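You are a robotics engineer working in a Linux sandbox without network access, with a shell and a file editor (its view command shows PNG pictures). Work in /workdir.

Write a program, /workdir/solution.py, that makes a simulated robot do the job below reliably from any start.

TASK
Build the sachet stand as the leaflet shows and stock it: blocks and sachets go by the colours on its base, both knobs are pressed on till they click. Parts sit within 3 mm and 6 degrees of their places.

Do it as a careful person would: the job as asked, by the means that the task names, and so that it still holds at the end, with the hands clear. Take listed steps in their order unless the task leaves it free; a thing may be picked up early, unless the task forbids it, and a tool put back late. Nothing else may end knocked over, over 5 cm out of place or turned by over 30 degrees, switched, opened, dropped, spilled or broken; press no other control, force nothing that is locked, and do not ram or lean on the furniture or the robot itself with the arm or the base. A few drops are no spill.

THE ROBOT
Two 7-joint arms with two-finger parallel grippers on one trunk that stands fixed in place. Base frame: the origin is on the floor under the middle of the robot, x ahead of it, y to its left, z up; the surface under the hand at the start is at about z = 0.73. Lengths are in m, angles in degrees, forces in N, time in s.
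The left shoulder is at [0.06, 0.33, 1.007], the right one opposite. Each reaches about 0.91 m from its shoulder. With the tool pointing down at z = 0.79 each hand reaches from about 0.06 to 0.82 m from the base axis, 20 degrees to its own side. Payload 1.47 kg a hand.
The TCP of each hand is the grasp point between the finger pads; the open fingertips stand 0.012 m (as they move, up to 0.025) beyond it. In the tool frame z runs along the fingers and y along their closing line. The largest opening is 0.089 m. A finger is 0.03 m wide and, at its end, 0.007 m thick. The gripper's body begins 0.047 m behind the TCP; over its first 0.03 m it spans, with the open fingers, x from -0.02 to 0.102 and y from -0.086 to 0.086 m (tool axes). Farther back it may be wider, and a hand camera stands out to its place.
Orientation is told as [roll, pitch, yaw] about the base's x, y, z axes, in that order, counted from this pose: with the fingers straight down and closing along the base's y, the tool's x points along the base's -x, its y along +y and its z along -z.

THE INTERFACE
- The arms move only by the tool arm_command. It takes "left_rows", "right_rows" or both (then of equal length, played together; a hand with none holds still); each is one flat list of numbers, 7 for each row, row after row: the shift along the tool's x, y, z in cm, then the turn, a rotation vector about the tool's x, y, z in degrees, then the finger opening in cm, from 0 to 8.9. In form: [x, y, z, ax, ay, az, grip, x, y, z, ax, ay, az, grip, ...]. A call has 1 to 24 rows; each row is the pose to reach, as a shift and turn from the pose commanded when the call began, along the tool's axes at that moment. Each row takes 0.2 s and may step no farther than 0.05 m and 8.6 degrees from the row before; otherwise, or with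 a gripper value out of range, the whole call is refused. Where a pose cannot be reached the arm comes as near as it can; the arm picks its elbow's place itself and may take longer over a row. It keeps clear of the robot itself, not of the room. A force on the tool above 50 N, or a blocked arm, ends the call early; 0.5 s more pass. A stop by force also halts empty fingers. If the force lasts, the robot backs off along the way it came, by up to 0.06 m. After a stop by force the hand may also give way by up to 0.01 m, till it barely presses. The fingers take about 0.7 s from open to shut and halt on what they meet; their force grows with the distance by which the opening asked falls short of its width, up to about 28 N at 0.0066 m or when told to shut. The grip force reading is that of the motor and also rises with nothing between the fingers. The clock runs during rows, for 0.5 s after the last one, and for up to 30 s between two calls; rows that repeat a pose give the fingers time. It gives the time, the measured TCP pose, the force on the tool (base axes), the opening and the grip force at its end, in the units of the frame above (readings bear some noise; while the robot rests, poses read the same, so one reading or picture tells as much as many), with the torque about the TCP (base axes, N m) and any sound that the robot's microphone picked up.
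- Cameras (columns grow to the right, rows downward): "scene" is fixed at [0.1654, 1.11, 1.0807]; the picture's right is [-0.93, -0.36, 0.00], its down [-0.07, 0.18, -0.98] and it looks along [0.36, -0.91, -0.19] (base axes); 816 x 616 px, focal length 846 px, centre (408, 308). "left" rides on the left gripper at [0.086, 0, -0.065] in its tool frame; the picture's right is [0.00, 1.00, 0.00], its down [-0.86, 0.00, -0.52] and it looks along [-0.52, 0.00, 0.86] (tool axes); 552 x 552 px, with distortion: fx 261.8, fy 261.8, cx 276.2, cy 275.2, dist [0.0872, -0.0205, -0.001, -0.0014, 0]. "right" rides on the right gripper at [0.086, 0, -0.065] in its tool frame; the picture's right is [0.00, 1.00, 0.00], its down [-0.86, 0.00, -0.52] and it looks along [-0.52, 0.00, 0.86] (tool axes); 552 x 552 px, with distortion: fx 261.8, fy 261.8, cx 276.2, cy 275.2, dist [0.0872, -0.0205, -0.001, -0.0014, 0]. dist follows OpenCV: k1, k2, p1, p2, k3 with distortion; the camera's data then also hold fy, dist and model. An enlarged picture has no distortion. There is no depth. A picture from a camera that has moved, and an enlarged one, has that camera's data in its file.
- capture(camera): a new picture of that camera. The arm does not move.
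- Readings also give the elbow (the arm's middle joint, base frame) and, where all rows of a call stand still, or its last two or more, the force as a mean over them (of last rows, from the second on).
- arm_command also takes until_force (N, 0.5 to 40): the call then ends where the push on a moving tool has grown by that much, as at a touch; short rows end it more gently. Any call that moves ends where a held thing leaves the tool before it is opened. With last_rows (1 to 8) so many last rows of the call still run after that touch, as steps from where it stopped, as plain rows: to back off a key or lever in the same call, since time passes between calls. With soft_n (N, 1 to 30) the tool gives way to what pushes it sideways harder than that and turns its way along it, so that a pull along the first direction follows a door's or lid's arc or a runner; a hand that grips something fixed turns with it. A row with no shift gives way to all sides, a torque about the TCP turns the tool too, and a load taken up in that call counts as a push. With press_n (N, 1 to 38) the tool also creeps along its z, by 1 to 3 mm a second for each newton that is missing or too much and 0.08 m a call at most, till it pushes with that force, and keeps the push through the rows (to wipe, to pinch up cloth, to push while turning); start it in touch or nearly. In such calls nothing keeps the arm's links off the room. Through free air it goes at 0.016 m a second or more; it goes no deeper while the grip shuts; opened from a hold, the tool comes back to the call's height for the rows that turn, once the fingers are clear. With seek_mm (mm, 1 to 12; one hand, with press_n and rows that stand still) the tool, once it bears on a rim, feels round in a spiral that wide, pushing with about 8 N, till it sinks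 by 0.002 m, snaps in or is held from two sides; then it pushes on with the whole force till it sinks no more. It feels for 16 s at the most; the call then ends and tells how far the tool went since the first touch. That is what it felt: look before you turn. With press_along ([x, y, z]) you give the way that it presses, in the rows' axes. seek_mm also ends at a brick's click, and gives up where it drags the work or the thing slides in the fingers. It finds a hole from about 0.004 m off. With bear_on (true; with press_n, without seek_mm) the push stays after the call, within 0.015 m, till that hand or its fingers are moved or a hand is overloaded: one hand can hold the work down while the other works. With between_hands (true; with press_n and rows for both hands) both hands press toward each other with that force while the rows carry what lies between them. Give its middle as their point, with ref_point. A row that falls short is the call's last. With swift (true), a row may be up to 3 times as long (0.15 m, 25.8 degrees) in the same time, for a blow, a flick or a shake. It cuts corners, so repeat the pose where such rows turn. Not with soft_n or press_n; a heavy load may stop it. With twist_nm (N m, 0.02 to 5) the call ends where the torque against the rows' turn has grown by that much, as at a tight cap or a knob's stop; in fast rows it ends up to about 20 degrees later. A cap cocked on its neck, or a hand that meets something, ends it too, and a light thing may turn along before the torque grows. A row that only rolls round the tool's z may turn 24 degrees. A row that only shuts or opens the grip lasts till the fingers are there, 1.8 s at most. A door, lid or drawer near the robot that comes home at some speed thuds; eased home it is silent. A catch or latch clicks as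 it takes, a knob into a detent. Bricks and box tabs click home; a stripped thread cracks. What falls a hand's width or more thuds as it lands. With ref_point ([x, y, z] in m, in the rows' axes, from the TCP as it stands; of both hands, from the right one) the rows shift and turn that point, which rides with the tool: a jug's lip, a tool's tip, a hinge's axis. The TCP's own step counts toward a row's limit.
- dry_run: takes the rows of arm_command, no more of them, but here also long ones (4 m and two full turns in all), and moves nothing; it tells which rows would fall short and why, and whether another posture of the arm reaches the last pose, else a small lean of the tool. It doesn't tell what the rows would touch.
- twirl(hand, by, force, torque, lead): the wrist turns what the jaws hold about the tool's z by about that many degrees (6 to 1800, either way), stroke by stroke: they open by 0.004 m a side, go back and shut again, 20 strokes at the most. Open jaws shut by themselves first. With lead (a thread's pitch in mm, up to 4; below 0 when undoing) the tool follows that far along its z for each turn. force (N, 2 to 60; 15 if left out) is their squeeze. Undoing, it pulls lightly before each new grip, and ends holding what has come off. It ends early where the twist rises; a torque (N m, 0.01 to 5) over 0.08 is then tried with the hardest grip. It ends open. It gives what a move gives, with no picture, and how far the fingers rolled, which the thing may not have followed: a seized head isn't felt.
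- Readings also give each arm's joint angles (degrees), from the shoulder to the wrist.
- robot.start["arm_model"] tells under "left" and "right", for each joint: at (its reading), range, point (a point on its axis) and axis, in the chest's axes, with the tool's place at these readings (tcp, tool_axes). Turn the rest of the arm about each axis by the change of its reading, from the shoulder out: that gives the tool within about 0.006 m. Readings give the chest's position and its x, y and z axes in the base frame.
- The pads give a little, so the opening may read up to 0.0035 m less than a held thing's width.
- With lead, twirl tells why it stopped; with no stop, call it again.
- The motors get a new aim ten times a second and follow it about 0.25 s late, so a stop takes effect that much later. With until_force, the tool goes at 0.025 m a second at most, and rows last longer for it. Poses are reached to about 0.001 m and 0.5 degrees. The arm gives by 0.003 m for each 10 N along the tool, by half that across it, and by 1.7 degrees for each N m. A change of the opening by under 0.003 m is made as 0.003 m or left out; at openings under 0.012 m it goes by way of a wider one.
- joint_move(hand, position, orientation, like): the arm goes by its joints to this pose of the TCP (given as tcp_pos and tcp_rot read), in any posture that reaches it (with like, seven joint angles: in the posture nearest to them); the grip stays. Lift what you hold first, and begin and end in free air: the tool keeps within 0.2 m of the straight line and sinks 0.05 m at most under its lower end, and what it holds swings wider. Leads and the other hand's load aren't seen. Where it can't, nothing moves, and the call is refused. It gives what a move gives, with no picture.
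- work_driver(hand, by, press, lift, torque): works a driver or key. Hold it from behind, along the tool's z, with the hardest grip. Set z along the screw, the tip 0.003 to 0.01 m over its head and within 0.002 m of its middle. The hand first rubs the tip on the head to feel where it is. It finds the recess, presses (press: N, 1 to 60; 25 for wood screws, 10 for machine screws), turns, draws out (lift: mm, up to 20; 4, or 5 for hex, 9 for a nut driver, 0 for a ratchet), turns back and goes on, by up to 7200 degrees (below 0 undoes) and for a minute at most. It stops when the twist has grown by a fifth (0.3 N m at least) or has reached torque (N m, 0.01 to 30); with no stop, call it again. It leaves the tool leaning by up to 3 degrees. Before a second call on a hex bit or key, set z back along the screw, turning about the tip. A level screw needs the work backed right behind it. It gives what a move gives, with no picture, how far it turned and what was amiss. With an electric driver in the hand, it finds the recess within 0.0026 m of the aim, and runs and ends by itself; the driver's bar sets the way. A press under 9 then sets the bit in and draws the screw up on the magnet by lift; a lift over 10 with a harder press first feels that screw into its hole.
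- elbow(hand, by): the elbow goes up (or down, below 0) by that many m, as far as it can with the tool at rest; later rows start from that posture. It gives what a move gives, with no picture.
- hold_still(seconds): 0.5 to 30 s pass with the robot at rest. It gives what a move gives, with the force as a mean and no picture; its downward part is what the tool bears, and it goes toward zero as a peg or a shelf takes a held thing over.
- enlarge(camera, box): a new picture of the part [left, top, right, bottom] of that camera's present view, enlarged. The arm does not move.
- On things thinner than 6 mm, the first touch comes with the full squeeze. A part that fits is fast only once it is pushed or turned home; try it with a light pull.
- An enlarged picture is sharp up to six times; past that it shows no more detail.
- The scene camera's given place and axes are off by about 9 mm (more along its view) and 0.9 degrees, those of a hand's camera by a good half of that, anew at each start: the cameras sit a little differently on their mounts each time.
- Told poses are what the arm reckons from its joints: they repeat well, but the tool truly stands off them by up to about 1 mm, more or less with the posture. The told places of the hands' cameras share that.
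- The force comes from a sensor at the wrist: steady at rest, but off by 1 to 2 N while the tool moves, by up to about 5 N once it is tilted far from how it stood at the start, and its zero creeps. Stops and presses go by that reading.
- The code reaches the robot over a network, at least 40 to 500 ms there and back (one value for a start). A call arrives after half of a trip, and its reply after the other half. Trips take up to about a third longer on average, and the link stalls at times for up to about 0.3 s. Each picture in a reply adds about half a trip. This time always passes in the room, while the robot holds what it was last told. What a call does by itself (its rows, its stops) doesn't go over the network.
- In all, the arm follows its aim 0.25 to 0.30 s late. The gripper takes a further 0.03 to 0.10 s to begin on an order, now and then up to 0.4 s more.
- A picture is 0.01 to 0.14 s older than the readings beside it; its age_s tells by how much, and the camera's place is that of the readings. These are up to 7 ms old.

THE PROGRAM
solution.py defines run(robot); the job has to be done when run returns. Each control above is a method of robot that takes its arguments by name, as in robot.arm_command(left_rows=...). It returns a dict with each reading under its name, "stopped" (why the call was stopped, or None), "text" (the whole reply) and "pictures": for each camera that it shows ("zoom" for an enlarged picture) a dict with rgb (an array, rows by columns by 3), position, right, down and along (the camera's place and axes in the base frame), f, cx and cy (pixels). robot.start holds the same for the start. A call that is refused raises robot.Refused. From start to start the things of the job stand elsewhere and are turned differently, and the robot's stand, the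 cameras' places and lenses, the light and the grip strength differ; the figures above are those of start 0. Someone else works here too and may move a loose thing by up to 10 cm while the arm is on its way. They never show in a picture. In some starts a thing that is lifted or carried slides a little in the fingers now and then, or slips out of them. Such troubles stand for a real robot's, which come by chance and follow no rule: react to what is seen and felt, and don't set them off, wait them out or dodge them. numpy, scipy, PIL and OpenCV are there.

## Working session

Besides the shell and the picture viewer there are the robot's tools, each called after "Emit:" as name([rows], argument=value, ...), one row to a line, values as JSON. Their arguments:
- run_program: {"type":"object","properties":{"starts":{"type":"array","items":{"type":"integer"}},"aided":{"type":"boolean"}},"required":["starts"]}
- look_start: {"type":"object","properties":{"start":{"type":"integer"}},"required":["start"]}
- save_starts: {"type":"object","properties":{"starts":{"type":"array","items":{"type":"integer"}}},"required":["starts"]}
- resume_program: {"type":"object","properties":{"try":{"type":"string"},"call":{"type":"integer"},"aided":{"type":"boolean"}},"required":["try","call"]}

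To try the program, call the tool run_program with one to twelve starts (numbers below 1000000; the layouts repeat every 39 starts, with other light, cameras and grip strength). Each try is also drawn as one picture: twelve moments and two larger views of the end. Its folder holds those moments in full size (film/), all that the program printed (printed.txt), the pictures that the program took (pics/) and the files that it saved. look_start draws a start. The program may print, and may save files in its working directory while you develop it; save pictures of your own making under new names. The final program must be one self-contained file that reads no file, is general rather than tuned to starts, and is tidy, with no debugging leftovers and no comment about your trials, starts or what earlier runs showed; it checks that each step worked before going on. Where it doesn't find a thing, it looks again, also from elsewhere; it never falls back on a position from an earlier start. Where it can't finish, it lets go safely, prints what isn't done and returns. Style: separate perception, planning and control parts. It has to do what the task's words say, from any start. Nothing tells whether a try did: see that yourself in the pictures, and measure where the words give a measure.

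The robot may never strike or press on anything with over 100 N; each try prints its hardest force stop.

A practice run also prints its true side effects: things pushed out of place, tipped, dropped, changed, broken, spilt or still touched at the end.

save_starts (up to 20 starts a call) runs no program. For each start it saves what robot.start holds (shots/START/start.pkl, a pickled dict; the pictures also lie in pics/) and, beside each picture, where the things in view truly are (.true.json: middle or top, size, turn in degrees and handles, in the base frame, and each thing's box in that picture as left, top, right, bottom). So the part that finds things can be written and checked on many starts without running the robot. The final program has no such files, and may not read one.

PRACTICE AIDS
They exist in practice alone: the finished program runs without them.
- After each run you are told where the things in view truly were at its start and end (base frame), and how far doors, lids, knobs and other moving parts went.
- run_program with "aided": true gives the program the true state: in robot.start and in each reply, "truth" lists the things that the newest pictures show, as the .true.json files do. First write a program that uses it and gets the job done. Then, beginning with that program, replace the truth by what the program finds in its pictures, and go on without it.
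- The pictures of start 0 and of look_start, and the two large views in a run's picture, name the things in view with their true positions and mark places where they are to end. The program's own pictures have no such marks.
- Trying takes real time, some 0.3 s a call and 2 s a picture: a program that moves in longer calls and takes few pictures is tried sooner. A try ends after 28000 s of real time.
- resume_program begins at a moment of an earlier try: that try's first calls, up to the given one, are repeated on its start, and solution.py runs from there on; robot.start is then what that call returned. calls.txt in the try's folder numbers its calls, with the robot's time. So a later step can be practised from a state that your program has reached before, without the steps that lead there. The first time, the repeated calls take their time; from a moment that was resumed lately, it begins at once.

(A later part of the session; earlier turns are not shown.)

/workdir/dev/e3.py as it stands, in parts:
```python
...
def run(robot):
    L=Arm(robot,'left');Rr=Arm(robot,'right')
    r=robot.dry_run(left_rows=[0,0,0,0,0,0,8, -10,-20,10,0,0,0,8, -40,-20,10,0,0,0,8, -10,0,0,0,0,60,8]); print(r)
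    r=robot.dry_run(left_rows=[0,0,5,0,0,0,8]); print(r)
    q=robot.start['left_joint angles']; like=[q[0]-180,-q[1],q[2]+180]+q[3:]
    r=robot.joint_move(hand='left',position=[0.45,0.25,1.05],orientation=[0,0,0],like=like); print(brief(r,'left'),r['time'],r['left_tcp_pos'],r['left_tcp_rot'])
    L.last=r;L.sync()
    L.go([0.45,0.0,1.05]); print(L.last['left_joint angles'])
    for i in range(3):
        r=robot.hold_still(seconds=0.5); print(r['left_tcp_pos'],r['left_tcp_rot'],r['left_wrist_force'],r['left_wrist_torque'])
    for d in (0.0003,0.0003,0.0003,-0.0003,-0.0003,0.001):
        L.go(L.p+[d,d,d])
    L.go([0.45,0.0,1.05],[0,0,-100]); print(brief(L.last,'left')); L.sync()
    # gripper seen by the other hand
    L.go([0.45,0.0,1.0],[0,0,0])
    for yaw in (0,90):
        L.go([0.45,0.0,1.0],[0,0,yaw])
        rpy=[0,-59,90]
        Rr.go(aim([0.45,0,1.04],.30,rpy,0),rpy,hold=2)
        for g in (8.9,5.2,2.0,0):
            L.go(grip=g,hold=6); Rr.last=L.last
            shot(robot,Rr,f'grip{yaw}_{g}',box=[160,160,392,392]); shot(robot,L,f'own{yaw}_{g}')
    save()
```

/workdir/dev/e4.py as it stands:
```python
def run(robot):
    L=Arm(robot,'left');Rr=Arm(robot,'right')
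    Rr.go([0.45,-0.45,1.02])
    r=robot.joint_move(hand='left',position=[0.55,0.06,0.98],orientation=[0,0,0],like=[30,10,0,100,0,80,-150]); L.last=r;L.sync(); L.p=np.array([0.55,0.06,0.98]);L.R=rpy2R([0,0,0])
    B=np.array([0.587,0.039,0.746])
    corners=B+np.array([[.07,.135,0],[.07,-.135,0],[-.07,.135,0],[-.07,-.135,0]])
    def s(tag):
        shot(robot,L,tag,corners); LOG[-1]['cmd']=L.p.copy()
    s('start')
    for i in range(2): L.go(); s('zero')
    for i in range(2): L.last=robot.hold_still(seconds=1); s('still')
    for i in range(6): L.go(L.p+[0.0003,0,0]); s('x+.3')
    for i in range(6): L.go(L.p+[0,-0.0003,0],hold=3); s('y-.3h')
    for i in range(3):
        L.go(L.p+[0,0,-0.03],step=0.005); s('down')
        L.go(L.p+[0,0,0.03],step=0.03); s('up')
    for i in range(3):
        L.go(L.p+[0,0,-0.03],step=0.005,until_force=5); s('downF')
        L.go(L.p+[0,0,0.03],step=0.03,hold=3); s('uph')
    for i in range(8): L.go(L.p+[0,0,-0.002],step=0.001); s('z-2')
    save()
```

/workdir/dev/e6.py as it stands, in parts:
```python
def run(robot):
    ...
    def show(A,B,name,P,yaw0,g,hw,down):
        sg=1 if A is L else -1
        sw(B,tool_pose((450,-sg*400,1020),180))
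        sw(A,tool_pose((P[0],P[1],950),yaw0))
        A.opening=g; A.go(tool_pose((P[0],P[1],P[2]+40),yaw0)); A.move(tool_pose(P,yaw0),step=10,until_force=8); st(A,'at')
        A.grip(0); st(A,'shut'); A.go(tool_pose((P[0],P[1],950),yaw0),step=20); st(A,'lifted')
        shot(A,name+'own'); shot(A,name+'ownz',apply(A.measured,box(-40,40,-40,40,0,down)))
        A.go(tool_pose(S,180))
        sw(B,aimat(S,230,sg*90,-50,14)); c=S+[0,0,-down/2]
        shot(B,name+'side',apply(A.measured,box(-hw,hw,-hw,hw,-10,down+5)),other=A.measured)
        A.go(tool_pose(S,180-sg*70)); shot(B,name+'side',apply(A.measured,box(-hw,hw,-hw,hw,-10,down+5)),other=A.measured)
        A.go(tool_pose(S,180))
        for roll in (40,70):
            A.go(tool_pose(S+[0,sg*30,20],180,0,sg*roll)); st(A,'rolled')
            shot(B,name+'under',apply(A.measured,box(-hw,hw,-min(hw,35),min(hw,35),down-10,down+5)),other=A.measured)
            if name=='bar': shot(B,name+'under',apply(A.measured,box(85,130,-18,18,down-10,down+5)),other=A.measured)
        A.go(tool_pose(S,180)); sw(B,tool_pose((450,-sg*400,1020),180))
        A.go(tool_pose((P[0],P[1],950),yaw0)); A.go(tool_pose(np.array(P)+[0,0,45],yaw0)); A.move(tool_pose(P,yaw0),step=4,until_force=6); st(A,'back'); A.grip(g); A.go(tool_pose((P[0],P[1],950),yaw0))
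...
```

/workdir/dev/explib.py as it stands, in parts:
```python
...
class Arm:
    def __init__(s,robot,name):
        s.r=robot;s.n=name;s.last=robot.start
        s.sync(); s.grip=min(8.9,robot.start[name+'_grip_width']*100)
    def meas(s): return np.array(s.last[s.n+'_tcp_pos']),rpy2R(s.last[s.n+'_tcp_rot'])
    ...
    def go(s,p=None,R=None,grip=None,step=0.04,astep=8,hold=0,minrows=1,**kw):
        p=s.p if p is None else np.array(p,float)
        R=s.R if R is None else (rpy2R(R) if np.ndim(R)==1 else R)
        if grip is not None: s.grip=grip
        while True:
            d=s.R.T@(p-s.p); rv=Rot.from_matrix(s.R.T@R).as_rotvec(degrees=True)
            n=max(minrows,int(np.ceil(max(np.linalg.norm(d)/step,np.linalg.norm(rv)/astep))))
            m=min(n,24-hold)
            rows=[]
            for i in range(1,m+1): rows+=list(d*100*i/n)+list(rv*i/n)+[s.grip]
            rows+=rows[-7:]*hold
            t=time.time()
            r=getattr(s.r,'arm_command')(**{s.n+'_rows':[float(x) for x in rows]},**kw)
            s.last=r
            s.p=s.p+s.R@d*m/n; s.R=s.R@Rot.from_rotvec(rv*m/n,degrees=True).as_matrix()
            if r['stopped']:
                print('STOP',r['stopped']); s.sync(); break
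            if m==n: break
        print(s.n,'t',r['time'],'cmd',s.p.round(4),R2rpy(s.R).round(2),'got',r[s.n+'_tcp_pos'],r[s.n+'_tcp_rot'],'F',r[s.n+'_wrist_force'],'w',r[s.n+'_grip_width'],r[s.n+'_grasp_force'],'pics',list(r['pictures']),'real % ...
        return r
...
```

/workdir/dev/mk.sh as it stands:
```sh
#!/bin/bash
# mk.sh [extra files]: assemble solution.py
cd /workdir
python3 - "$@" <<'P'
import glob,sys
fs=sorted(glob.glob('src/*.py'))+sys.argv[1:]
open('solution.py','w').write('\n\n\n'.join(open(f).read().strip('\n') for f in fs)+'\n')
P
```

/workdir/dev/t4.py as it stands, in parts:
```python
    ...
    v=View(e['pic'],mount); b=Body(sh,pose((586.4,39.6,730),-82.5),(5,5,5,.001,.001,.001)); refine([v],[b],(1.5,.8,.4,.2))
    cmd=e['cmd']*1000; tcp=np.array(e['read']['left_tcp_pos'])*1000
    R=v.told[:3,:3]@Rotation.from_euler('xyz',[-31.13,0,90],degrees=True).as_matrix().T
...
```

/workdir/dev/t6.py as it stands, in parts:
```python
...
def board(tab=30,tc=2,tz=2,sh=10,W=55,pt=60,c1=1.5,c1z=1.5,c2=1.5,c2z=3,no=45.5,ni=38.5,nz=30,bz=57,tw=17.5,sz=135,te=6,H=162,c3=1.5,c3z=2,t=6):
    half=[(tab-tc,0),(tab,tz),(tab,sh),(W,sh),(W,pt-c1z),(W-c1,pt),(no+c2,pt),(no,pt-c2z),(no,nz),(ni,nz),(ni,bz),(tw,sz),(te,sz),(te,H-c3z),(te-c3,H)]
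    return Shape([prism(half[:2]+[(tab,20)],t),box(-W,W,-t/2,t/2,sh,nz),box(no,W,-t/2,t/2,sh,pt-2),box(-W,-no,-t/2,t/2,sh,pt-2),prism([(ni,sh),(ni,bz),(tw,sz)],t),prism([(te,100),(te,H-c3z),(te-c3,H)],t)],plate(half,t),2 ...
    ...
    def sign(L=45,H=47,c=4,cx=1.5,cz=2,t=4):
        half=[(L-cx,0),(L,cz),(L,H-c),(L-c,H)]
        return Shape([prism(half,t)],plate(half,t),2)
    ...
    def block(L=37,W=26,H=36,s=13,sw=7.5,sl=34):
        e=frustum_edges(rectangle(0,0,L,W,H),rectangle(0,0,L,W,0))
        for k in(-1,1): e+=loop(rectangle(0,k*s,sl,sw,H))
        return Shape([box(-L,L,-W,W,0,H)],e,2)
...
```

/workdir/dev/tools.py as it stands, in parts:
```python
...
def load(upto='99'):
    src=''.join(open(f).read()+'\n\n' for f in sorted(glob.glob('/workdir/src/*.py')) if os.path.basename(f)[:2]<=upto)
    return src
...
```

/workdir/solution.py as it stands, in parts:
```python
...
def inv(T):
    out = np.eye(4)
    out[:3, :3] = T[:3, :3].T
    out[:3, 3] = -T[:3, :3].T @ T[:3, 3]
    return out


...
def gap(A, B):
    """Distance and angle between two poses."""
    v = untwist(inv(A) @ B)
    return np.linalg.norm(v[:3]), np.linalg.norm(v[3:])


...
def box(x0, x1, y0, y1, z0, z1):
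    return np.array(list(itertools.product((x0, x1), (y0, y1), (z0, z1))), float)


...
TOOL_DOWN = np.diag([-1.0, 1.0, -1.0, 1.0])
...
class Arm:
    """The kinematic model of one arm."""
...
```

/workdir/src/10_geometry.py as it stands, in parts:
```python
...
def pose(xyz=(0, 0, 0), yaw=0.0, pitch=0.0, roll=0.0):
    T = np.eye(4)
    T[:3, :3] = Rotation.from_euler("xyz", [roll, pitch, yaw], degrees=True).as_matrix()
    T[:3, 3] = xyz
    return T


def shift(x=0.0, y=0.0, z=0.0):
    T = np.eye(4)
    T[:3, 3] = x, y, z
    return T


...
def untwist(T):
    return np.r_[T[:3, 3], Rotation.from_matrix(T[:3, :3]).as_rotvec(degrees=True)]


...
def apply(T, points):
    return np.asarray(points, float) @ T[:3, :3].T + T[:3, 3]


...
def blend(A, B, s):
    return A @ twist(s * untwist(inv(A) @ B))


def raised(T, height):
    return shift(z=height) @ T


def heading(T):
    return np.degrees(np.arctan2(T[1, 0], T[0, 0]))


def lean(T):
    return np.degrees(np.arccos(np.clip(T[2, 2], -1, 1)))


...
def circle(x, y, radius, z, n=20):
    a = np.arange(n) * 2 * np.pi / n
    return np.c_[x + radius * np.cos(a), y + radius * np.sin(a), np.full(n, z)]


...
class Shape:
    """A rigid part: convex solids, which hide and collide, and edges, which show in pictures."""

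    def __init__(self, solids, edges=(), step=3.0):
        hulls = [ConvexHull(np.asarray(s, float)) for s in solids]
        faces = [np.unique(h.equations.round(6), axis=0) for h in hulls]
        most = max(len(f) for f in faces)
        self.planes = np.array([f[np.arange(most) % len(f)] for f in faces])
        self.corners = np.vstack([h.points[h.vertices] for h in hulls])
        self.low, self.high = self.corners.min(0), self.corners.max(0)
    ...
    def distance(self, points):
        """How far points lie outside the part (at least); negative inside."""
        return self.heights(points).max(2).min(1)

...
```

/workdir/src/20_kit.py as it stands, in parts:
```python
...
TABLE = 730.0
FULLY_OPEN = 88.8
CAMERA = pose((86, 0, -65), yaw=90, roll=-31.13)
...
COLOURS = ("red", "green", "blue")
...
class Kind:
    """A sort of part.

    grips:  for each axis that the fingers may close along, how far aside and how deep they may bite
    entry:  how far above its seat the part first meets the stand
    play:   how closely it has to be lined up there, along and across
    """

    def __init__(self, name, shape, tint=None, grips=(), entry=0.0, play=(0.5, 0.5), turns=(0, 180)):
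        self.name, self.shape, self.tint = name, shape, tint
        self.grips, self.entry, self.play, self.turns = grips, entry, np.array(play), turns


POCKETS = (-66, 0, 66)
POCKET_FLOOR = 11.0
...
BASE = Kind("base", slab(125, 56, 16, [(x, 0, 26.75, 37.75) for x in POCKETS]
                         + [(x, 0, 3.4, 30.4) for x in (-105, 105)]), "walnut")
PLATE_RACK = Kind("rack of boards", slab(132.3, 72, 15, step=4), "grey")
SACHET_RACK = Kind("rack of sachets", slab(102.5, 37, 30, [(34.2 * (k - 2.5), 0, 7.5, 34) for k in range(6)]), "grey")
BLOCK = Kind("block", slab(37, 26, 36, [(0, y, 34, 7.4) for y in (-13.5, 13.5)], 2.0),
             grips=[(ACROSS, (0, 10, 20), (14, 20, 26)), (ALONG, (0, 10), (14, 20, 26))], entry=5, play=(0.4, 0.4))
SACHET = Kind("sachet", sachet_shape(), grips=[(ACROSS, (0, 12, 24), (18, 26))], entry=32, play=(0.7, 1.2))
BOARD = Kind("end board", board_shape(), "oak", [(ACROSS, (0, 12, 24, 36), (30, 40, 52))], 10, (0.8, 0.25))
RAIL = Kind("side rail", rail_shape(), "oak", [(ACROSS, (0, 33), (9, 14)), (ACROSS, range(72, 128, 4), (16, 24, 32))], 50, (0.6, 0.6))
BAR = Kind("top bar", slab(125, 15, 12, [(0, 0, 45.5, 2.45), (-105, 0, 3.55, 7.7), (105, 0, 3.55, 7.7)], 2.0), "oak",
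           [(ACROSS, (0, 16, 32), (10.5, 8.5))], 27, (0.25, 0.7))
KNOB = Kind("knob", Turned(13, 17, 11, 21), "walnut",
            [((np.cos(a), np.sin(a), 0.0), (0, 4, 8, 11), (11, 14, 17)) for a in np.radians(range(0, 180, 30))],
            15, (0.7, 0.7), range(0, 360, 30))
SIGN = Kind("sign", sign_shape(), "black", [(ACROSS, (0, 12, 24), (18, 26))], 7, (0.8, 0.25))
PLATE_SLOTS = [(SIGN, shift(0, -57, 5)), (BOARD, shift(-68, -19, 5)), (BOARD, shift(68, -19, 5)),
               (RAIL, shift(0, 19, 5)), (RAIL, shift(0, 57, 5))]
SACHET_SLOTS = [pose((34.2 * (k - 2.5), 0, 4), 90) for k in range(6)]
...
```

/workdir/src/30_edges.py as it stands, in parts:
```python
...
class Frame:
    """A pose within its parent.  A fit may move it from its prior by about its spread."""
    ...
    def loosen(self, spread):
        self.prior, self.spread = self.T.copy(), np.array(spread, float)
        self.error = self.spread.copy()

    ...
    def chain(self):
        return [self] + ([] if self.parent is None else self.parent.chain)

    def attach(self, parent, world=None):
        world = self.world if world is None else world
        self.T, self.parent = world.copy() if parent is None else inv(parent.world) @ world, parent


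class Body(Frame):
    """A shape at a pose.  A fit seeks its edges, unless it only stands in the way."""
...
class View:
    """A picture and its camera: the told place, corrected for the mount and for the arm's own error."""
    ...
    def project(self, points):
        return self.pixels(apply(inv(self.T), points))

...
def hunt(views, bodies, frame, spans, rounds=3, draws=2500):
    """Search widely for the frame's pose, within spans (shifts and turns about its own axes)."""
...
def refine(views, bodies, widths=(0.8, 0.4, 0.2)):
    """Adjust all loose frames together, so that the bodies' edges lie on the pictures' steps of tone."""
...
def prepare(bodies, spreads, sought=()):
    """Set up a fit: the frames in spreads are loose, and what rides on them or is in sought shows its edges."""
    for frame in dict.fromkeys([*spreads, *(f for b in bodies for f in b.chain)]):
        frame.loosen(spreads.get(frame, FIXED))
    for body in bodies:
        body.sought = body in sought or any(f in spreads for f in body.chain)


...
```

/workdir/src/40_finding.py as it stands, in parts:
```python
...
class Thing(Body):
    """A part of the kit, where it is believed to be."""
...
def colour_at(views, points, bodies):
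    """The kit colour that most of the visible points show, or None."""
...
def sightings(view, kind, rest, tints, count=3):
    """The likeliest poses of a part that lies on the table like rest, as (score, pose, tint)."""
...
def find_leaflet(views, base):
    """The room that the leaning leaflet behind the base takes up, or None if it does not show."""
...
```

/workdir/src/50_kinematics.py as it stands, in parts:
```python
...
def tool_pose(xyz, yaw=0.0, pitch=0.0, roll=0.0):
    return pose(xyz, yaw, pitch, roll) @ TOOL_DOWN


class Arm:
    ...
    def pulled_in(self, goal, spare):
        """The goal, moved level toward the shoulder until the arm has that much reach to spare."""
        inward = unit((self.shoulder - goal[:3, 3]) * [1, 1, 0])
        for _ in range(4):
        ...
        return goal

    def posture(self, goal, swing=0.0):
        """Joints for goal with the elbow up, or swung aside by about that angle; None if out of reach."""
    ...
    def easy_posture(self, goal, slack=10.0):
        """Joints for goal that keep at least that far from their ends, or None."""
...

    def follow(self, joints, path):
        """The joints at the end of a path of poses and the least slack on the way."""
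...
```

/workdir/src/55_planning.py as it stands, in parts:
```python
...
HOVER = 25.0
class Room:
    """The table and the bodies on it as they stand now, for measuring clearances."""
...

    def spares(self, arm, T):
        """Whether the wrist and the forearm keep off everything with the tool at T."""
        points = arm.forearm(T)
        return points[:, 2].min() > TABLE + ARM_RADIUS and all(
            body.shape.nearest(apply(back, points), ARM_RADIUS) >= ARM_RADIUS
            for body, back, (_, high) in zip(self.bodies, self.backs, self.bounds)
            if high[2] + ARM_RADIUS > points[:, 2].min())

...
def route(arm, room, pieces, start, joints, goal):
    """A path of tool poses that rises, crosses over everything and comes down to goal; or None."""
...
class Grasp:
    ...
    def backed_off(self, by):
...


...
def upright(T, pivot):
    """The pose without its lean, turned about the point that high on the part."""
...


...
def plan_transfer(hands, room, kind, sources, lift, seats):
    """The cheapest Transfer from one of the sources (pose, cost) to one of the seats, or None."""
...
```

```bash
cd /workdir && cat > src/45_scene.py <<'E'
# ----------------------------------------------------------------------------
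# Perception, part 3: the scene as it is believed to be, and bringing it up to date.
# ----------------------------------------------------------------------------

ON_TABLE = (3, 3, 0.2, 0.05, 0.05, 3)
IN_RACK = (1.0, 0.6, 0.1, 2.0, 0.2, 0.7)
IN_FINGERS = (2.0, 0.5, 2.0, 0.5, 2.5, 0.5)
ARM_ERROR = (0.6, 0.6, 0.6, 0.08, 0.08, 0.08)
MOUNT_ERROR = (5, 5, 5, 0.7, 0.7, 0.7)
CONTENTS = {PLATE_RACK: PLATE_SLOTS, SACHET_RACK: [(SACHET, T) for T in SACHET_SLOTS]}
SEEN = 0.45


def fit(views, bodies, spreads, searches=(), sought=(), widths=(0.8, 0.4, 0.2)):
    """Fit the frames in spreads; each (frame, spans) of searches is first sought widely."""
    prepare(bodies, spreads, sought)
    for frame, spans in searches:
        hunt(views, bodies, frame, spans)
        frame.prior = frame.T.copy()
    refine(views, bodies, widths)


def levelled(T):
    return pose((T[0, 3], T[1, 3], TABLE), heading(T))


def seen(body, least=SEEN):
    return body.seen >= 20 and body.support >= least


class Scene:
    def __init__(self):
        self.things, self.scenery = [], []

    @property
    def bodies(self):
        return self.things + self.scenery

    def all(self, kind, colour=None):
        return [t for t in self.things if t.kind is kind and colour in (None, t.colour)]

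    @property
    def base(self):
        return self.all(BASE)[0]

    def without(self, *things):
        return [b for b in self.bodies if b not in things]

    def identify(self, views, kind, colour=None):
        """Find one more part of that kind standing on the table and add it to the scene; None if there is none."""
        room, tried, best = Room(self.bodies), [], (0.0, None)
        found = [s for view in views for s in sightings(view, kind, np.eye(4), [colour or kind.tint], 4)]
        for score, T, _ in sorted(found, key=lambda s: -s[0]):
            if len(tried) == 6 or score < 0.12:
                break
            if any(gap(T, other)[0] < 8 for other in tried) or room.buries(apply(T, kind.shape.middle)):
                continue
            tried.append(T)
            for turn in (0, 180) if kind is PLATE_RACK else (0,):
                thing = Thing(kind, T @ pose(yaw=turn), colour=colour)
                group = [thing] + [Thing(k, slot, thing) for k, slot in CONTENTS.get(kind, ())]
                fit(views, self.bodies + group, {thing: ON_TABLE}, [(thing, (9, 9, 0, 0, 0, 4))], widths=(1.0, 0.5))
                support = sum(t.matched for t in group) / max(sum(t.seen for t in group), 40)
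                if support >= SEEN:
                    best = max(best, (support * (0.5 + score), group), key=lambda b: b[0])
        if best[1] is None:
            return None
        self.things += best[1]
        return best[1][0]

    def calibrate(self, views):
        """Find how the cameras sit on their mounts, from pictures of the base out of several directions."""
        base, mounts = self.base, list(dict.fromkeys(v.mount for v in views))
        wide = [v for v in views if v.focal[0] < 300]
        for view in wide:
            view.play.T = np.eye(4)
        anchor = base.T.copy()
        for view in wide:
            base.T = anchor.copy()
            fit([view], [base], {base: ON_TABLE}, [(base, (22, 22, 10, 0, 0, 3))] * 2, widths=(1.0,))
            view.play.T = inv(view.T) @ anchor @ inv(base.T) @ view.T
        base.T = anchor
        for widths in ((1.0, 0.6), (0.5, 0.3, 0.2)):
            prepare([base], {base: (20, 20, 0.4, 0.05, 0.05, 5)})
            for mount in mounts:
                mount.prior, mount.spread = np.eye(4), np.array(MOUNT_ERROR, float)
            for view in views:
                view.play.prior, view.play.spread = np.eye(4), np.array(ARM_ERROR) / 2
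            refine(wide if widths[0] == 1.0 else views, [base], widths)
        for mount in mounts:
            mount.loosen(FIXED)
        base.T = levelled(base.T)
        return seen(base)

    def locate(self, views, thing, reach=6.0):
        """Bring the pose of a part that waits on the table or in its rack up to date.  Tells whether it is there."""
        root = thing.chain[-1]
        spreads = {root: ON_TABLE, **({} if thing is root else {thing: IN_RACK})}
        before = {frame: frame.T.copy() for frame in spreads}
        fit(views, self.bodies, spreads, [(root, (reach, reach, 0, 0, 0, 4))])
        if not seen(thing):
            for frame, T in before.items():
                frame.T = T
        return seen(thing)

    def read_colour(self, views, thing):
        """The colour of a sachet, from the upper part of its faces."""
        face = [(x, y, z) for x in range(-27, 28, 3) for y in (-4.5, 4.5) for z in range(46, 78, 3)]
        prepare(self.bodies, {})
        return colour_at(views, apply(thing.world, face), self.bodies)

    def read_dots(self, views):
        """The colours of the dots in the base's pockets."""
        prepare(self.bodies, {})
        dots = [np.vstack([circle(x, 0, r, POCKET_FLOOR, 8) for r in (3, 7)]) for x in POCKETS]
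        return [colour_at(views, apply(self.base.world, dot), self.without(self.base)) for dot in dots]

    def measure(self, views, hold, supports):
        """Fit the held part and what it is to sit on to the same pictures."""
        base = self.base
        base.T = levelled(base.T)
        spreads = {base: (1.5, 1.5, 0.6, 0.08, 0.08, 0.6), hold: IN_FINGERS, **{s: s.kind.slack for s in supports}}
        prepare(self.bodies, spreads)
        for thing in self.things:
            thing.sought = thing in spreads or thing.parent is hold
        hunt(views, self.bodies, hold, (2, 0, 2, 0, 1.5, 0))
        refine(views, self.bodies)

    def inspect(self, views, thing):
        """Fit a part that has been let go on the stand."""
        base = self.base
        base.T = levelled(base.T)
        prepare(self.bodies, {base: (1.5, 1.5, 0.6, 0.08, 0.08, 0.6), thing: (1, 1, 2, 2, 1, 1)})
        for other in self.things:
            other.sought = other in (base, thing)
        hunt(views, self.bodies, thing, (1.5, 1.5, 4, 2, 1, 0))
        refine(views, self.bodies)
        return seen(thing, 0.3)
E
python3 - <<'E'
import re
p='/workdir/src/20_kit.py'; s=open(p).read()
s=s.replace('''    play:   how closely it has to be lined up there, along and across
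    """

    def __init__(self, name, shape, tint=None, grips=(), entry=0.0, play=(0.5, 0.5), turns=(0, 180)):
        self.name, self.shape, self.tint = name, shape, tint
        self.grips, self.entry, self.play, self.turns = grips, entry, np.array(play), turns
''','''    play:   how closely it has to be lined up there, along and across
    slack:  how far it can shift and turn once it is seated
    """

    def __init__(self, name, shape, tint=None, grips=(), entry=0.0, play=(0.5, 0.5), turns=(0, 180),
                 slack=(0.5, 0.5, 0.1, 0.1, 0.1, 0.6)):
        self.name, self.shape, self.tint, self.grips = name, shape, tint, grips
        self.entry, self.play, self.turns, self.slack = entry, np.array(play), turns, slack
''')
s=s.replace('''(30, 40, 52))], 10, (0.8, 0.25))''','''(30, 40, 52))], 10, (0.8, 0.25),
             slack=(0.3, 0.3, 0.1, 0.6, 0.1, 0.4))''')
s=s.replace('''(0, 16, 32), (10.5, 8.5))], 27, (0.25, 0.7))''','''(0, 16, 32), (10.5, 8.5))], 27, (0.25, 0.7), slack=(0.7, 0.6, 0.3, 0.5, 0.1, 0.3))''')
open(p,'w').write(s)
p='/workdir/src/55_planning.py'; s=open(p).read()
s=s.replace('''    def spares(self, arm, T):''','''    def buries(self, point):
        """Whether the point lies within one of the bodies."""
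        return any(b.shape.distance(apply(back, [point]))[0] < 0 for b, back in zip(self.bodies, self.backs))

    def spares(self, arm, T):''')
open(p,'w').write(s)
E
cat > src/58_leaflet.py <<'E'
# ----------------------------------------------------------------------------
# Planning, part 3: the leaflet's steps, and where to look from.
# ----------------------------------------------------------------------------

class Step:
    """One part to be fitted: its place on the base, and the earlier steps whose parts receive it."""

    def __init__(self, kind, T, colour=None, rests_on=(), span=30.0):
        self.kind, self.T, self.colour, self.rests_on, self.span = kind, T, colour, list(rests_on), span
        self.thing = None

    def __str__(self):
        return f"{self.colour} {self.kind.name}" if self.colour else self.kind.name

    @property
    def supports(self):
        return [step.thing for step in self.rests_on]

    @property
    def contacts(self):
        """The two points, in the seat's frame, where the part's foot first meets the stand."""
        return np.array([(-self.span, 0, self.kind.entry), (self.span, 0, self.kind.entry)], float)

    def seat(self, base):
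        """Where the part has to go, given how the parts that receive it stand."""
        if not self.rests_on:
            return base.world @ self.T
        ends = (self.rests_on[0], self.rests_on[-1])
        a, b = (apply(inv(self.T) @ end.thing.T @ inv(end.T) @ self.T, point) for end, point in zip(ends, self.contacts))
        yaw = np.degrees(np.arctan2(b[1] - a[1], b[0] - a[0]))
        return base.world @ self.T @ pose((*(a + b)[:2] / 2, 0), yaw)

    def nearest_turn(self, seat, T):
        """The turn about its upright axis that takes the part at T nearest to the seat's heading."""
        yaw = heading(inv(seat) @ T)
        return pose(yaw=yaw if self.kind is KNOB else 180 * round(yaw / 180))


def leaflet_steps(dots):
    blocks = [Step(BLOCK, pose((x, 0, POCKET_FLOOR), 90), colour) for x, colour in zip(POCKETS, dots)]
    sachets = [Step(SACHET, block.T @ shift(0, y, 4), block.colour, [block]) for block in blocks for y in (-13.5, 13.5)]
    boards = [Step(BOARD, pose((x, 0, 6), 90)) for x in (-105, 105)]
    rails = [Step(RAIL, shift(0, y, 16), None, boards, 105) for y in (42, -42)]
    bar = Step(BAR, shift(0, 0, 141), None, boards, 105)
    knobs = [Step(KNOB, board.T @ shift(z=147), None, [board], 7) for board in boards]
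    return [*blocks, *sachets, *boards, *rails, bar, *knobs, Step(SIGN, shift(0, 0, 146), None, [bar], 45)]


def aimed(target, distance, yaw, pitch):
    """The tool pose of that yaw and pitch whose camera looks at the target from that far."""
    T = tool_pose((0, 0, 0), yaw, pitch)
    return shift(*(np.asarray(target) - apply(T @ CAMERA, distance * UP))) @ T


def outward(arm):
    return np.sign(arm.shoulder[1])


def overhead(arm, x, y):
    """A pose for looking straight down on that place of the table."""
    bearing = np.degrees(np.arctan2(y - arm.shoulder[1], x - arm.shoulder[0]))
    return arm.pulled_in(aimed((x, y, TABLE), 440, 180 + bearing / 2, 25), 30)


def calibration_poses(arm, base):
    target = base.middle
    bearing = np.degrees(np.arctan2(*(target - arm.shoulder)[1::-1]))
    return [arm.pulled_in(aimed(target, 390, bearing + outward(arm) * turn, pitch), 30)
            for turn, pitch in ((95, 8), (180, 25), (265, 8))]


def watch_pose(arm, base):
    """Where the idle hand waits: beside the stand, out of the way, with its camera on it."""
    for azimuth in range(50, 95, 5):
        T = aimed(base.middle + 72 * UP, 480, -outward(arm) * azimuth, -29)
        if (T @ CAMERA)[0, 3] > 300:
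            break
    return arm.pulled_in(T, 30)
E
cat > src/70_control.py <<'E'
# ----------------------------------------------------------------------------
# Control: one hand with its camera and its force sensor.
# ----------------------------------------------------------------------------

class Trouble(Exception):
    """A step did not go as planned."""


class Hand:
    def __init__(self, robot, side, readings):
        self.robot, self.side, self.readings = robot, side, readings
        chest = shift(*(1000 * np.array(readings["chest position"])))
        chest[:3, :3] = np.array(readings["chest axes"]).T
        self.arm = Arm(readings["arm_model"][side], chest)
        self.mount, self.tool = Frame(), Frame()
        self.hold, self.load = Frame(parent=self.tool), None
        self.lens = View(readings["pictures"][side], self.mount)
        self.opening = min(self.width, FULLY_OPEN)
        self.sync(self.lens)

    def read(self, name):
        return np.array(self.readings[f"{self.side}_{name}"], float)

    @property
    def told(self):
        roll, pitch, yaw = self.read("tcp_rot")
        return tool_pose(1000 * self.read("tcp_pos"), yaw, pitch, roll)

    @property
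    def T(self):
        return self.tool.T

    @property
    def joints(self):
        return self.read("joint angles")

    @property
    def width(self):
        return 1000 * float(self.read("grip_width"))

    def body(self, camera=True):
        return Body(gripper_shape(round(self.width), True, camera), self.T)

    @property
    def pieces(self):
        """The shapes that move with the tool, and their poses in it."""
        pieces = [(gripper_shape(round(max(self.width, self.opening))), np.eye(4))]
        return pieces + ([(self.load.shape, self.hold.T @ self.load.T)] if self.load else [])

    def sync(self, view):
        """Take the tool's pose from the place of its camera."""
        self.tool.T = view.told @ inv(CAMERA)
        self.offset = self.T[:3, 3] - self.told[:3, 3]

    def note(self, reply):
        self.readings.update(reply)
        self.tool.T = shift(*self.offset) @ self.told

    def picture(self, points=None):
        """The whole picture, or the enlarged part of it around the points; None if these are out of view."""
        if points is None:
            return self.robot.capture(camera=self.side)["pictures"][self.side]
        self.lens.told = self.T @ CAMERA
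        pixels = self.lens.project(points)
        low, high = (pixels.min(0) - 6).clip(0, self.lens.size), (pixels.max(0) + 6).clip(0, self.lens.size)
        if (high - low).min() < 10:
            return None
        half = max((high - low).max() / 2, self.lens.size[0] / 12)
        middle = ((low + high) / 2).clip(half, self.lens.size - half)
        region = [int(round(v)) for v in (*(middle - half), *(middle + half))]
        return self.robot.enlarge(camera=self.side, box=region)["pictures"]["zoom"]

    def play(self, poses, **options):
        """One call that goes through the poses.  Returns why it ended early, or None."""
        rows = []
        for T in poses:
            v = untwist(inv(self.T) @ T)
            rows += [*(v[:3] / 10), *v[3:], self.opening / 10]
        reply = self.robot.arm_command(**{f"{self.side}_rows": [float(v) for v in rows]}, **options)
        self.note(reply)
        return reply["stopped"] or next((key for key in reply if "out of reach" in key), None)

    def move(self, *path, step=35.0, rest=0, **options):
        """Go along straight lines through the poses.  Returns why it ended early, or None."""
        poses, T = [], self.T
        for goal in path:
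            length, angle = gap(T, goal)
            count = int(max(length / step, angle / 7.5) - 1e-6) + 1
            poses += [blend(T, goal, (k + 1) / count) for k in range(count)]
            T = goal
        poses += [T] * rest
        while poses:
            count = 1
            while count < min(24, len(poses)) and gap(self.T, poses[count])[1] < 170:
                count += 1
            length, angle = gap(self.T, poses[0])
            if length > 48 or angle > 8.4:
                poses.insert(0, blend(self.T, poses[0], 1 / np.ceil(max(length / 35, angle / 7.5))))
                continue
            early = self.play(poses[:count], **options)
            if early:
                return early
            poses = poses[count:]
        return None

    def go(self, *path, **options):
        early = self.move(*path, **options)
        if early:
            raise Trouble(f"the {self.side} arm did not get there ({early})")

    def swing(self, goal, joints):
        """Go by the joints to goal, in the given posture.  Tells whether the robot did it."""
        roll, pitch, yaw = Rotation.from_matrix((goal @ TOOL_DOWN)[:3, :3]).as_euler("xyz", degrees=True)
        try:
            self.note(self.robot.joint_move(
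                hand=self.side, position=[float(v) / 1000 for v in goal[:3, 3] - self.offset],
                orientation=[float(roll), float(pitch), float(yaw)], like=[float(v) for v in joints]))
        except self.robot.Refused:
            return False
        return gap(self.T, goal)[0] < 10

    def grip(self, opening):
        self.opening = float(np.clip(opening, 0, FULLY_OPEN))
        self.play([self.T] * 2)

    def take(self, thing, T):
        """Note that the thing now rides in the fingers, at T in the tool's frame."""
        self.load, self.hold.T = thing, np.eye(4)
        thing.parent, thing.T = self.hold, T

    def pose_for(self, T):
        """The tool pose that brings the held thing to T."""
        return T @ inv(self.hold.T @ self.load.T)
E
cat > src/90_task.py <<'E'
# ----------------------------------------------------------------------------
# The job.
# ----------------------------------------------------------------------------

HIGH = 1050.0
KIT = [(PLATE_RACK, None, 1), (SACHET_RACK, None, 1), *((BLOCK, c, 1) for c in COLOURS), (BAR, None, 1), (KNOB, None, 2)]


class Builder:
    def __init__(self, robot):
        readings = dict(robot.start)
        self.hands = [Hand(robot, side, readings) for side in ("left", "right")]
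        self.scene, self.steps = Scene(), []

    def other(self, hand):
        return self.hands[hand is self.hands[0]]

    def look(self, hand, points=None, play=FIXED):
        """A list with the hand's view, enlarged around the points if any are given."""
        picture = hand.picture(points)
        if picture is None:
            return []
        view = View(picture, hand.mount, play=play)
        hand.sync(view)
        view.screens = [hand.body(camera=False), self.other(hand).body()]
        return [view]

    def travel(self, hand, goal, rest=1):
        """Take the hand to goal over everything; an empty hand also gets an easy posture."""
        room = Room(self.scene.without(hand.load) + [self.other(hand).body()])
        path = route(hand.arm, room, hand.pieces, hand.T, hand.joints, goal)
        if not hand.load:
            easy = hand.arm.easy_posture(goal, 5)
            end = hand.arm.follow(hand.joints, path[::2] + path[-1:])[0] if path else None
            if easy is not None and (end is None or np.abs(end - easy).max() > 60):
                self.unwind(hand, goal)
                path = route(hand.arm, room, hand.pieces, hand.T, hand.joints, goal)
        if path is None:
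            raise Trouble(f"the {hand.side} arm has no free way")
        hand.go(*path, rest=rest)

    def unwind(self, hand, goal):
        """Rise, and swing into an easy posture over goal."""
        start, end = (hand.arm.pulled_in(raised(T, max(0.0, HIGH - T[2, 3])), 30) for T in (hand.T, goal))
        if hand.T[2, 3] < HIGH - 10:
            hand.move(start)
        joints = hand.arm.easy_posture(end, 5)
        if joints is not None:
            hand.swing(end, joints)

    def stand_by(self, hand):
        goal = watch_pose(hand.arm, self.scene.base)
        if gap(hand.T, goal)[0] > 25:
            self.travel(hand, goal)

    def survey(self):
        scene, views = self.scene, []
        for hand in self.hands:
            self.unwind(hand, overhead(hand.arm, 620, 200 * outward(hand.arm)))
        for hand in self.hands:
            views += self.look(hand)
        if not any(scene.identify([view], BASE) for view in views):
            raise Trouble("the base is not to be found")
        above, around = list(views), []
        self.stand_by(self.hands[1])
        for hand in self.hands:
            for k, T in enumerate(calibration_poses(hand.arm, scene.base)):
                self.travel(hand, T)
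                around += self.look(hand) + self.look(hand, apply(scene.base.T, 1.1 * BASE.shape.corners))
                above += around[-2:-1] if k == 1 else []
            self.stand_by(hand)
            around += self.look(hand) + self.look(hand, apply(scene.base.T, 1.1 * BASE.shape.corners))
        if not scene.calibrate(views + around):
            raise Trouble("the cameras do not agree on the base")
        for kind, colour, count in KIT:
            for _ in range(count):
                scene.identify(above, kind, colour)
        leaflet = find_leaflet(above, scene.base)
        scene.scenery += [leaflet] if leaflet else []
        for sachet in scene.all(SACHET):
            sachet.colour = scene.read_colour(views + around, sachet)
        self.steps = leaflet_steps(scene.read_dots(around))

    def plan(self, step):
        """The part to take for the step, and how."""
        base, best = self.scene.base, (None, None)
        seats = [step.seat(base) @ pose(yaw=turn) for turn in step.kind.turns]
        for thing in self.scene.all(step.kind, step.colour):
            if thing.parent is base:
                continue
            plan = plan_transfer(self.hands, Room(self.scene.without(thing)), thing.kind, sources(thing), lift_for(thing), seats)
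            if plan and (best[1] is None or plan.cost < best[1].cost - 0.5):
                best = thing, plan
        if best[0] is None:
            raise Trouble(f"no hand can fetch the {step}")
        return best

    def pick(self, thing, plan):
        hand, grasp = plan.hand, plan.grasp
        self.stand_by(self.other(hand))
        hand.opening = plan.opening
        bias = inv(sources(thing)[0][0]) @ plan.source
        self.travel(hand, hand.arm.pulled_in(plan.source @ grasp.backed_off(grasp.bite + 55), 8))
        for back in (grasp.bite + 14, 0):
            around = apply(thing.world, box(*np.c_[thing.shape.low - 12, thing.shape.high + 12].ravel()))
            if not self.scene.locate(self.look(hand, around), thing, 8 if back else 3):
                raise Trouble(f"the {thing} is not where it was")
            source = sources(thing)[0][0] @ bias
            if back:
                hand.go(source @ grasp.backed_off(back), step=20, rest=1)
        hand.go(source @ grasp.backed_off(grasp.bite + 8), source @ grasp.T, step=5, until_force=7)
        hand.grip(0)
        if abs(hand.width - grasp.width) > 3:
            hand.grip(plan.opening)
            raise Trouble(f"the fingers missed the {thing}")
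        hand.take(thing, inv(grasp.T))
        hand.go(raised(hand.T, plan.lift), step=5, until_force=15)

    def measure(self, hand, step, close):
        """Look at the held part and its seat with both cameras.  Returns the seat, turned like the part."""
        thing, seat = hand.load, step.seat(self.scene.base)
        if hand.width < 1.5:
            raise Trouble(f"the {thing} slipped out of the fingers")
        whole = np.vstack([thing.corners, apply(seat, step.contacts)])
        spots = [apply(seat, point + box(-22, 22, -22, 22, -12, 25)) for point in step.contacts]
        spots = [np.vstack(spots)] if step.span < 50 else spots
        views = []
        for points in [whole] + (spots if close else []):
            views += self.look(hand, points) + self.look(self.other(hand), points, ARM_ERROR)
        self.scene.measure(views, hand.hold, step.supports)
        seat = step.seat(self.scene.base)
        return seat @ step.nearest_turn(seat, thing.world)

    def insert(self, step, plan):
        hand, kind = plan.hand, step.kind
        thing = hand.load
        self.travel(hand, hand.arm.pulled_in(hand.pose_for(raised(plan.seat, kind.entry + HOVER)), 8))
        seat = self.measure(hand, step, False)
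        hand.go(*(hand.pose_for(raised(seat, kind.entry + h)) for h in (12, 4)), step=8, rest=1)
        tight = np.eye(3)[kind.play.argmin()]
        for aside in (0, 0, 0.5, -0.5, 1, -1, 1.5, -1.5):
            seat = self.measure(hand, step, True) @ shift(*(aside * tight))
            heights = np.r_[np.arange(kind.entry + 3, kind.entry - 4, -1.0), np.arange(kind.entry - 4, plan.drop + 3, -3.5)]
            heights = np.r_[heights, np.arange(min(heights[-1] - 1, plan.drop + 3), plan.drop or -4, -1.0)]
            hand.move(*(hand.pose_for(raised(seat, h)) for h in heights), until_force=5)
            left = (inv(seat) @ thing.world)[2, 3]
            if left < plan.drop + 2:
                return
            hand.go(*(hand.pose_for(raised(seat, kind.entry + h)) for h in (7, 4)), step=8, rest=1)
        raise Trouble(f"the {thing} does not go in")

    def release(self, step, plan):
        hand, base = plan.hand, self.scene.base
        thing = hand.load
        if step.kind is KNOB:
            hand.move(raised(hand.T, -15), step=1, until_force=35)
        hand.grip(plan.release)
        thing.attach(base, step.seat(base))
        hand.load, step.thing = None, thing
        hand.go(hand.T @ shift(z=-plan.grasp.bite - 12), step=10, rest=1)
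        views = self.look(hand, thing.corners) + self.look(self.other(hand), thing.corners, ARM_ERROR)
        self.scene.inspect(views, thing)

    def fit_part(self, step):
        thing, plan = self.plan(step)
        self.pick(thing, plan)
        self.insert(step, plan)
        self.release(step, plan)

    def build(self):
        for step in self.steps:
            if step.thing is None:
                self.fit_part(step)
                print(f"fitted: {step}")
        for hand in self.hands:
            self.stand_by(hand)


def sources(thing):
    """The poses in which the fingers may take the thing, with their costs."""
    if thing.parent is None:
        return [(levelled(thing.world), 0.0)]
    T = upright(thing.world, thing.shape.high[2] - 15)
    return [(T, 0.0)] + [(T @ shift(z=26) @ pose(roll=r) @ shift(z=-26), 2.0) for r in (-3, 3) if thing.kind is SACHET]


def lift_for(thing):
    return 36.0 if thing.kind is SACHET else 20.0


def run(robot):
    builder = Builder(robot)
    builder.survey()
    builder.build()
E
cat > dev/dbg.py <<'E'
import pickle, time as _time, traceback, io, os
np.set_printoptions(suppress=True, linewidth=200, precision=2)
_KIT = {k.name: k for k in (BASE, PLATE_RACK, SACHET_RACK, BLOCK, SACHET, BOARD, RAIL, BAR, KNOB, SIGN)}
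class _Spy:
    def __init__(s, robot): s.r, s.n, s.start, s.Refused, s.t, s.wait = robot, 0, robot.start, robot.Refused, 0, 0
    def __getattr__(s, name):
        def call(**kw):
            t = _time.time()
            try: r = getattr(s.r, name)(**kw)
            except s.Refused as e: print('REFUSED', name, e); raise
            s.n += 1; s.wait += _time.time() - t; s.t = r.get('time', s.t)
            for k, p in r.get('pictures', {}).items(): p['file'] = '%03d_%s' % (s.n, k)
            odd = {k: v for k, v in r.items() if not k.startswith(('left_', 'right_', 'chest', 'text', 'pictures', 'time', 'stopped', 'truth')) and 'allow' not in k}
            if name in ('arm_command', 'joint_move') and (odd or r.get('stopped') or 'until_force' in kw):
                side = kw.get('hand') or ('left' if 'left_rows' in kw else 'right')
                print('   #%d %.0fs %s' % (s.n, s.t, side[0]), 1000 * np.array(r[side + '_tcp_pos']), 'F', r[side + '_wrist_force'], 'T', r[side + '_wrist_torque'], 'w', r[side + '_grip_width'], (r.get('stopped') or '')[:60], str(odd)[:200] if odd else '')
            return r
        return call
class _P(pickle.Pickler):
    def persistent_id(s, o):
        if isinstance(o, Kind): return ('kind', o.name)
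        if isinstance(o, Shape):
            for k in _KIT.values():
                if k.shape is o: return ('shape', k.name)
            if hasattr(o, 'args'): return ('grip', o.args)
        if isinstance(o, _Spy): return ('robot', 0)
        if isinstance(o, type) and o.__module__ == View.__module__: return ('class', o.__name__)
class _U(pickle.Unpickler):
    robot = None
    def persistent_load(s, i):
        return {'kind': lambda n: _KIT[n], 'shape': lambda n: _KIT[n].shape, 'grip': lambda a: gripper_shape(*a), 'robot': lambda n: s.robot, 'class': lambda n: globals()[n]}[i[0]](i[1])
_gs = gripper_shape
def gripper_shape(*a, **k):
    s = _gs(*a, **k)
    if not k: s.args = a
    return s
_vi = View.__init__
def _view_init(s, picture, *a, **k):
    _vi(s, picture, *a, **k); s.file = picture.get('file')
View.__init__ = _view_init
View.__getstate__ = lambda s: {k: v for k, v in s.__dict__.items() if k not in ('rgb', 'tone', 'layers')}
Hand.__getstate__ = lambda s: {k: v for k, v in s.__dict__.items() if k != 'readings'}
def _dump(name, o):
    with open(name, 'wb') as f: _P(f).dump(o)
def _load(name, robot=None):
    u = _U(open(name, 'rb')); u.robot = robot; return u.load()
def _views(views, folder):
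    for v in views:
        v.rgb = np.ascontiguousarray(cv2.imread(f'{folder}/pics/{v.file}.png')[..., ::-1]); v.tone = cv2.GaussianBlur(np.log(v.rgb.astype(np.float32) + 14), (0, 0), 0.8)
SPY = None
def _p(T): return '(%.1f %.1f %.1f | %.1f %.1f %.1f)' % tuple(untwist(T))
def _trace_scene(name):
    f = getattr(Scene, name)
    def g(s, views, *a, **k):
        if SPY is None: return f(s, views, *a, **k)
        tag = 'fit_%03d_%s' % (SPY.n, name); os.makedirs('fits', exist_ok=True)
        _dump(f'fits/{tag}.pkl', (s, views, a, k)); t = _time.time()
        r = f(s, views, *a, **k)
        print('  ', tag, '%.1fs' % (_time.time() - t), ' '.join('%s:%d/%.2f' % (str(b).replace(' ', '_'), b.seen, b.support) for b in s.things if b.sought and b.seen), r if name != 'identify' else (a, r and _p(r.T))[1])
        if name in ('locate', 'inspect'): print('      at', _p(a[0].world), 'in parent', _p(a[0].T) if a[0].parent else '')
        if name == 'calibrate': print('      mounts', [_p(m.T) for m in dict.fromkeys(v.mount for v in views)], 'base', _p(s.base.T), 'play', np.abs([untwist(v.play.T) for v in views]).max(0))
        return r
    setattr(Scene, name, g)
for _n in ('identify', 'calibrate', 'locate', 'measure', 'inspect'): _trace_scene(_n)
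_measure = Builder.measure
def _m(s, hand, step, *a, **k):
    seat = _measure(s, hand, step, *a, **k)
    print('      miss', _p(inv(seat) @ hand.load.world), 'hold', _p(hand.hold.T), 'err', hand.hold.error, 'base', _p(s.scene.base.T)); return seat
Builder.measure = _m
_plan = Builder.plan
def _pl(s, step):
    _dump('state_%03d.pkl' % SPY.n, s); t = _time.time()
    thing, p = _plan(s, step); G = p.grasp.T
    print('== #%d %.0fs' % (SPY.n, SPY.t), step, p.hand.side, 'tilt %d bite %.0f at %d open %.0f/%.0f drop %d cost %.1f (%.1fs)' % (round(180 - lean(G)), p.grasp.bite, G[0, 3], p.opening, p.release, p.drop, p.cost, _time.time() - t)); return thing, p
Builder.plan = _pl
_run = run
def run(robot):
    global SPY
    SPY = _Spy(robot); t = _time.time()
    try:
        if RESUME:
            b = _load(RESUME, SPY); SPY.n = int(RESUME[-7:-4]); readings = dict(robot.start)
            for h in b.hands: h.readings = readings
            if 'left_tcp_pos' not in readings: b.hands[0].note(robot.hold_still(seconds=0.5)); SPY.n += 1
            b.build()
        else: _run(SPY)
    except Exception: traceback.print_exc(file=__import__('sys').stdout)
    print('END calls', SPY.n, 'sim', SPY.t, 'real %.0f waiting %.0f' % (_time.time() - t, SPY.wait))
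RESUME = None
E
dev/mk.sh dev/dbg.py && python3 -c "import solution"
```

```text
(no output)
```

Emit:
run_program(starts=[0])

```text
start 0: the program ran to its end; ended at 164 s after 133 calls; force stops 0; side effects: st bin lime is still touched; picture: runs/011_start0/film.png
truly, at the start (base frame, m): stand base middle [0.587, 0.039, 0.738], turned -83.0 degrees; end board middle [0.527, 0.272, 0.816], turned 0.0 degrees; side rail middle [0.595, 0.348, 0.755], turned 0.0 degrees; end board middle [0.663, 0.272, 0.816], turned 0.0 degrees; side rail middle [0.595, 0.31, 0.755], turned 0.0 degrees; top bar middle [0.459, 0.063, 0.736], turned -82.0 degrees; drinks sign middle [0.595, 0.234, 0.758], turned 0.0 degrees; sachet block middle [0.716, -0.056, 0.748], turned 6.0 degrees; lime sachet middle [0.58, -0.235, 0.775], turned -90.0 degrees; lime sachet middle [0.682, -0.235, 0.775], turned -90.0 degrees; sachet block middle [0.455, -0.145, 0.748], turned -12.0 degrees; cherry sachet middle [0.509, -0.235, 0.775], turned -90.0 degrees; cherry sachet middle [0.611, -0.235, 0.775], turned -90.0 degrees; sachet block middle [0.644, -0.151, 0.748], turned -3.0 degrees; plum sachet middle [0.543, -0.235, 0.775], turned -90.0 degrees; plum sachet middle [0.645, -0.235, 0.775], turned -90.0 degrees
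truly, at the end (base frame, m): stand base middle [0.593, 0.04, 0.738], turned -85.0 degrees; end board middle [0.527, 0.272, 0.816], turned 0.0 degrees; side rail middle [0.595, 0.348, 0.755], turned 0.0 degrees; end board middle [0.663, 0.272, 0.816], turned 0.0 degrees; side rail middle [0.595, 0.31, 0.755], turned 0.0 degrees; top bar middle [0.459, 0.063, 0.736], turned -82.0 degrees; drinks sign middle [0.595, 0.234, 0.758], turned 0.0 degrees; sachet block middle [0.59, 0.103, 0.767], turned 5.0 degrees; lime sachet middle [0.58, -0.235, 0.775], turned -90.0 degrees; lime sachet middle [0.682, -0.235, 0.775], turned -90.0 degrees; sachet block middle [0.593, 0.04, 0.759], turned 6.0 degrees; cherry sachet middle [0.509, -0.235, 0.775], turned -90.0 degrees; cherry sachet middle [0.611, -0.235, 0.775], turned -90.0 degrees; sachet block middle [0.599, -0.026, 0.759], turned 5.0 degrees; plum sachet middle [0.543, -0.235, 0.775], turned -90.0 degrees; plum sachet middle [0.645, -0.235, 0.775], turned -90.0 degrees
 T [0.01, -0.06, -0.05] w 0.074 stopped in row 2 (right hand): the force on the tool changed 
   fit_107_measure 0.2s base:763/0.65 green_block:1304/0.42 None
      miss (-0.7 -0.2 13.7 | -0.7 0.3 0.2) hold (1.9 -0.5 -0.3 | 1.1 -1.7 0.7) err [0.09 0.09 0.09 0.17 0.11 0.17] base (587.0 38.5 729.8 | -0.0 -0.0 97.5)
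   #108 148s r [580.5  97.7 784.6] F [-0.5, 0.0, 0.4] T [0.04, -0.14, -0.06] w 0.074 stopped in row 3 (right hand): the force on the tool changed 
   fit_113_measure 0.2s base:750/0.89 green_block:1374/0.39 None
      miss (-1.8 -1.3 15.5 | -1.1 -0.1 -0.2) hold (2.3 -1.2 -0.9 | 1.4 -2.9 0.9) err [0.09 0.09 0.1  0.17 0.12 0.16] base (587.6 38.6 728.4 | -0.0 0.1 97.5)
   #114 152s r [579.9  96.  783. ] F [-2.2, -0.2, -0.3] T [-0.02, -0.03, -0.09] w 0.074 stopped in row 2 (right hand): the force on the tool changed 
   fit_119_measure 0.3s base:766/0.88 green_block:1381/0.51 None
      miss (-1.4 0.7 8.5 | 0.1 -0.3 1.0) hold (2.0 -1.9 2.1 | 0.9 -3.3 0.9) err [0.08 0.07 0.08 0.15 0.11 0.15] base (589.6 39.1 729.3 | -0.1 0.0 96.4)
   #120 156s r [583.4  96.9 780.3] F [-2.3, 0.2, 0.4] T [0.01, -0.04, -0.09] w 0.074 stopped in row 6 (right hand): the force on the tool changed 
   fit_125_measure 0.2s base:746/0.88 green_block:1362/0.64 None
      miss (-2.1 0.9 8.0 | 1.2 -0.6 0.9) hold (2.1 -2.6 2.1 | 0.8 -2.2 0.5) err [0.1  0.1  0.09 0.13 0.11 0.14] base (590.3 39.2 730.1 | 0.0 -0.0 95.9)
   #126 160s r [586.9  96.8 780.2] F [-1.6, 0.1, -0.1] T [0.0, -0.06, -0.07] w 0.074 stopped in row 6 (right hand): the force on the tool changed 
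   fit_131_measure 0.3s base:765/0.87 green_block:1357/0.59 None
      miss (-0.8 1.0 11.6 | 0.6 -0.7 0.9) hold (2.6 -3.1 1.6 | 0.7 -1.5 0.5) err [0.09 0.09 0.09 0.12 0.1  0.14] base (592.9 39.4 729.8 | 0.0 -0.0 94.8)
   #132 163s r [589.   96.7 784.7] F [-1.2, -0.6, 1.9] T [0.1, -0.2, -0.06] w 0.074 stopped in row 3 (right hand): the force on the tool changed 
Traceback (most recent call last):
  File "solution.py", line 1678, in run
    else: _run(SPY)
          ~~~~^^^^^
  File "solution.py", line 1590, in run
    builder.build()
    ~~~~~~~~~~~~~^^
  File "solution.py", line 1569, in build
    self.fit_part(step)
    ~~~~~~~~~~~~~^^^^^^
  File "solution.py", line 1563, in fit_part
    self.insert(step, plan)
    ~~~~~~~~~~~^^^^^^^^^^^^
  File "solution.py", line 1546, in insert
    raise Trouble(f"the {thing} does not go in")
<run_path>.Trouble: the green block does not go in
END calls 133 sim 164.1 real 125 waiting 101
```

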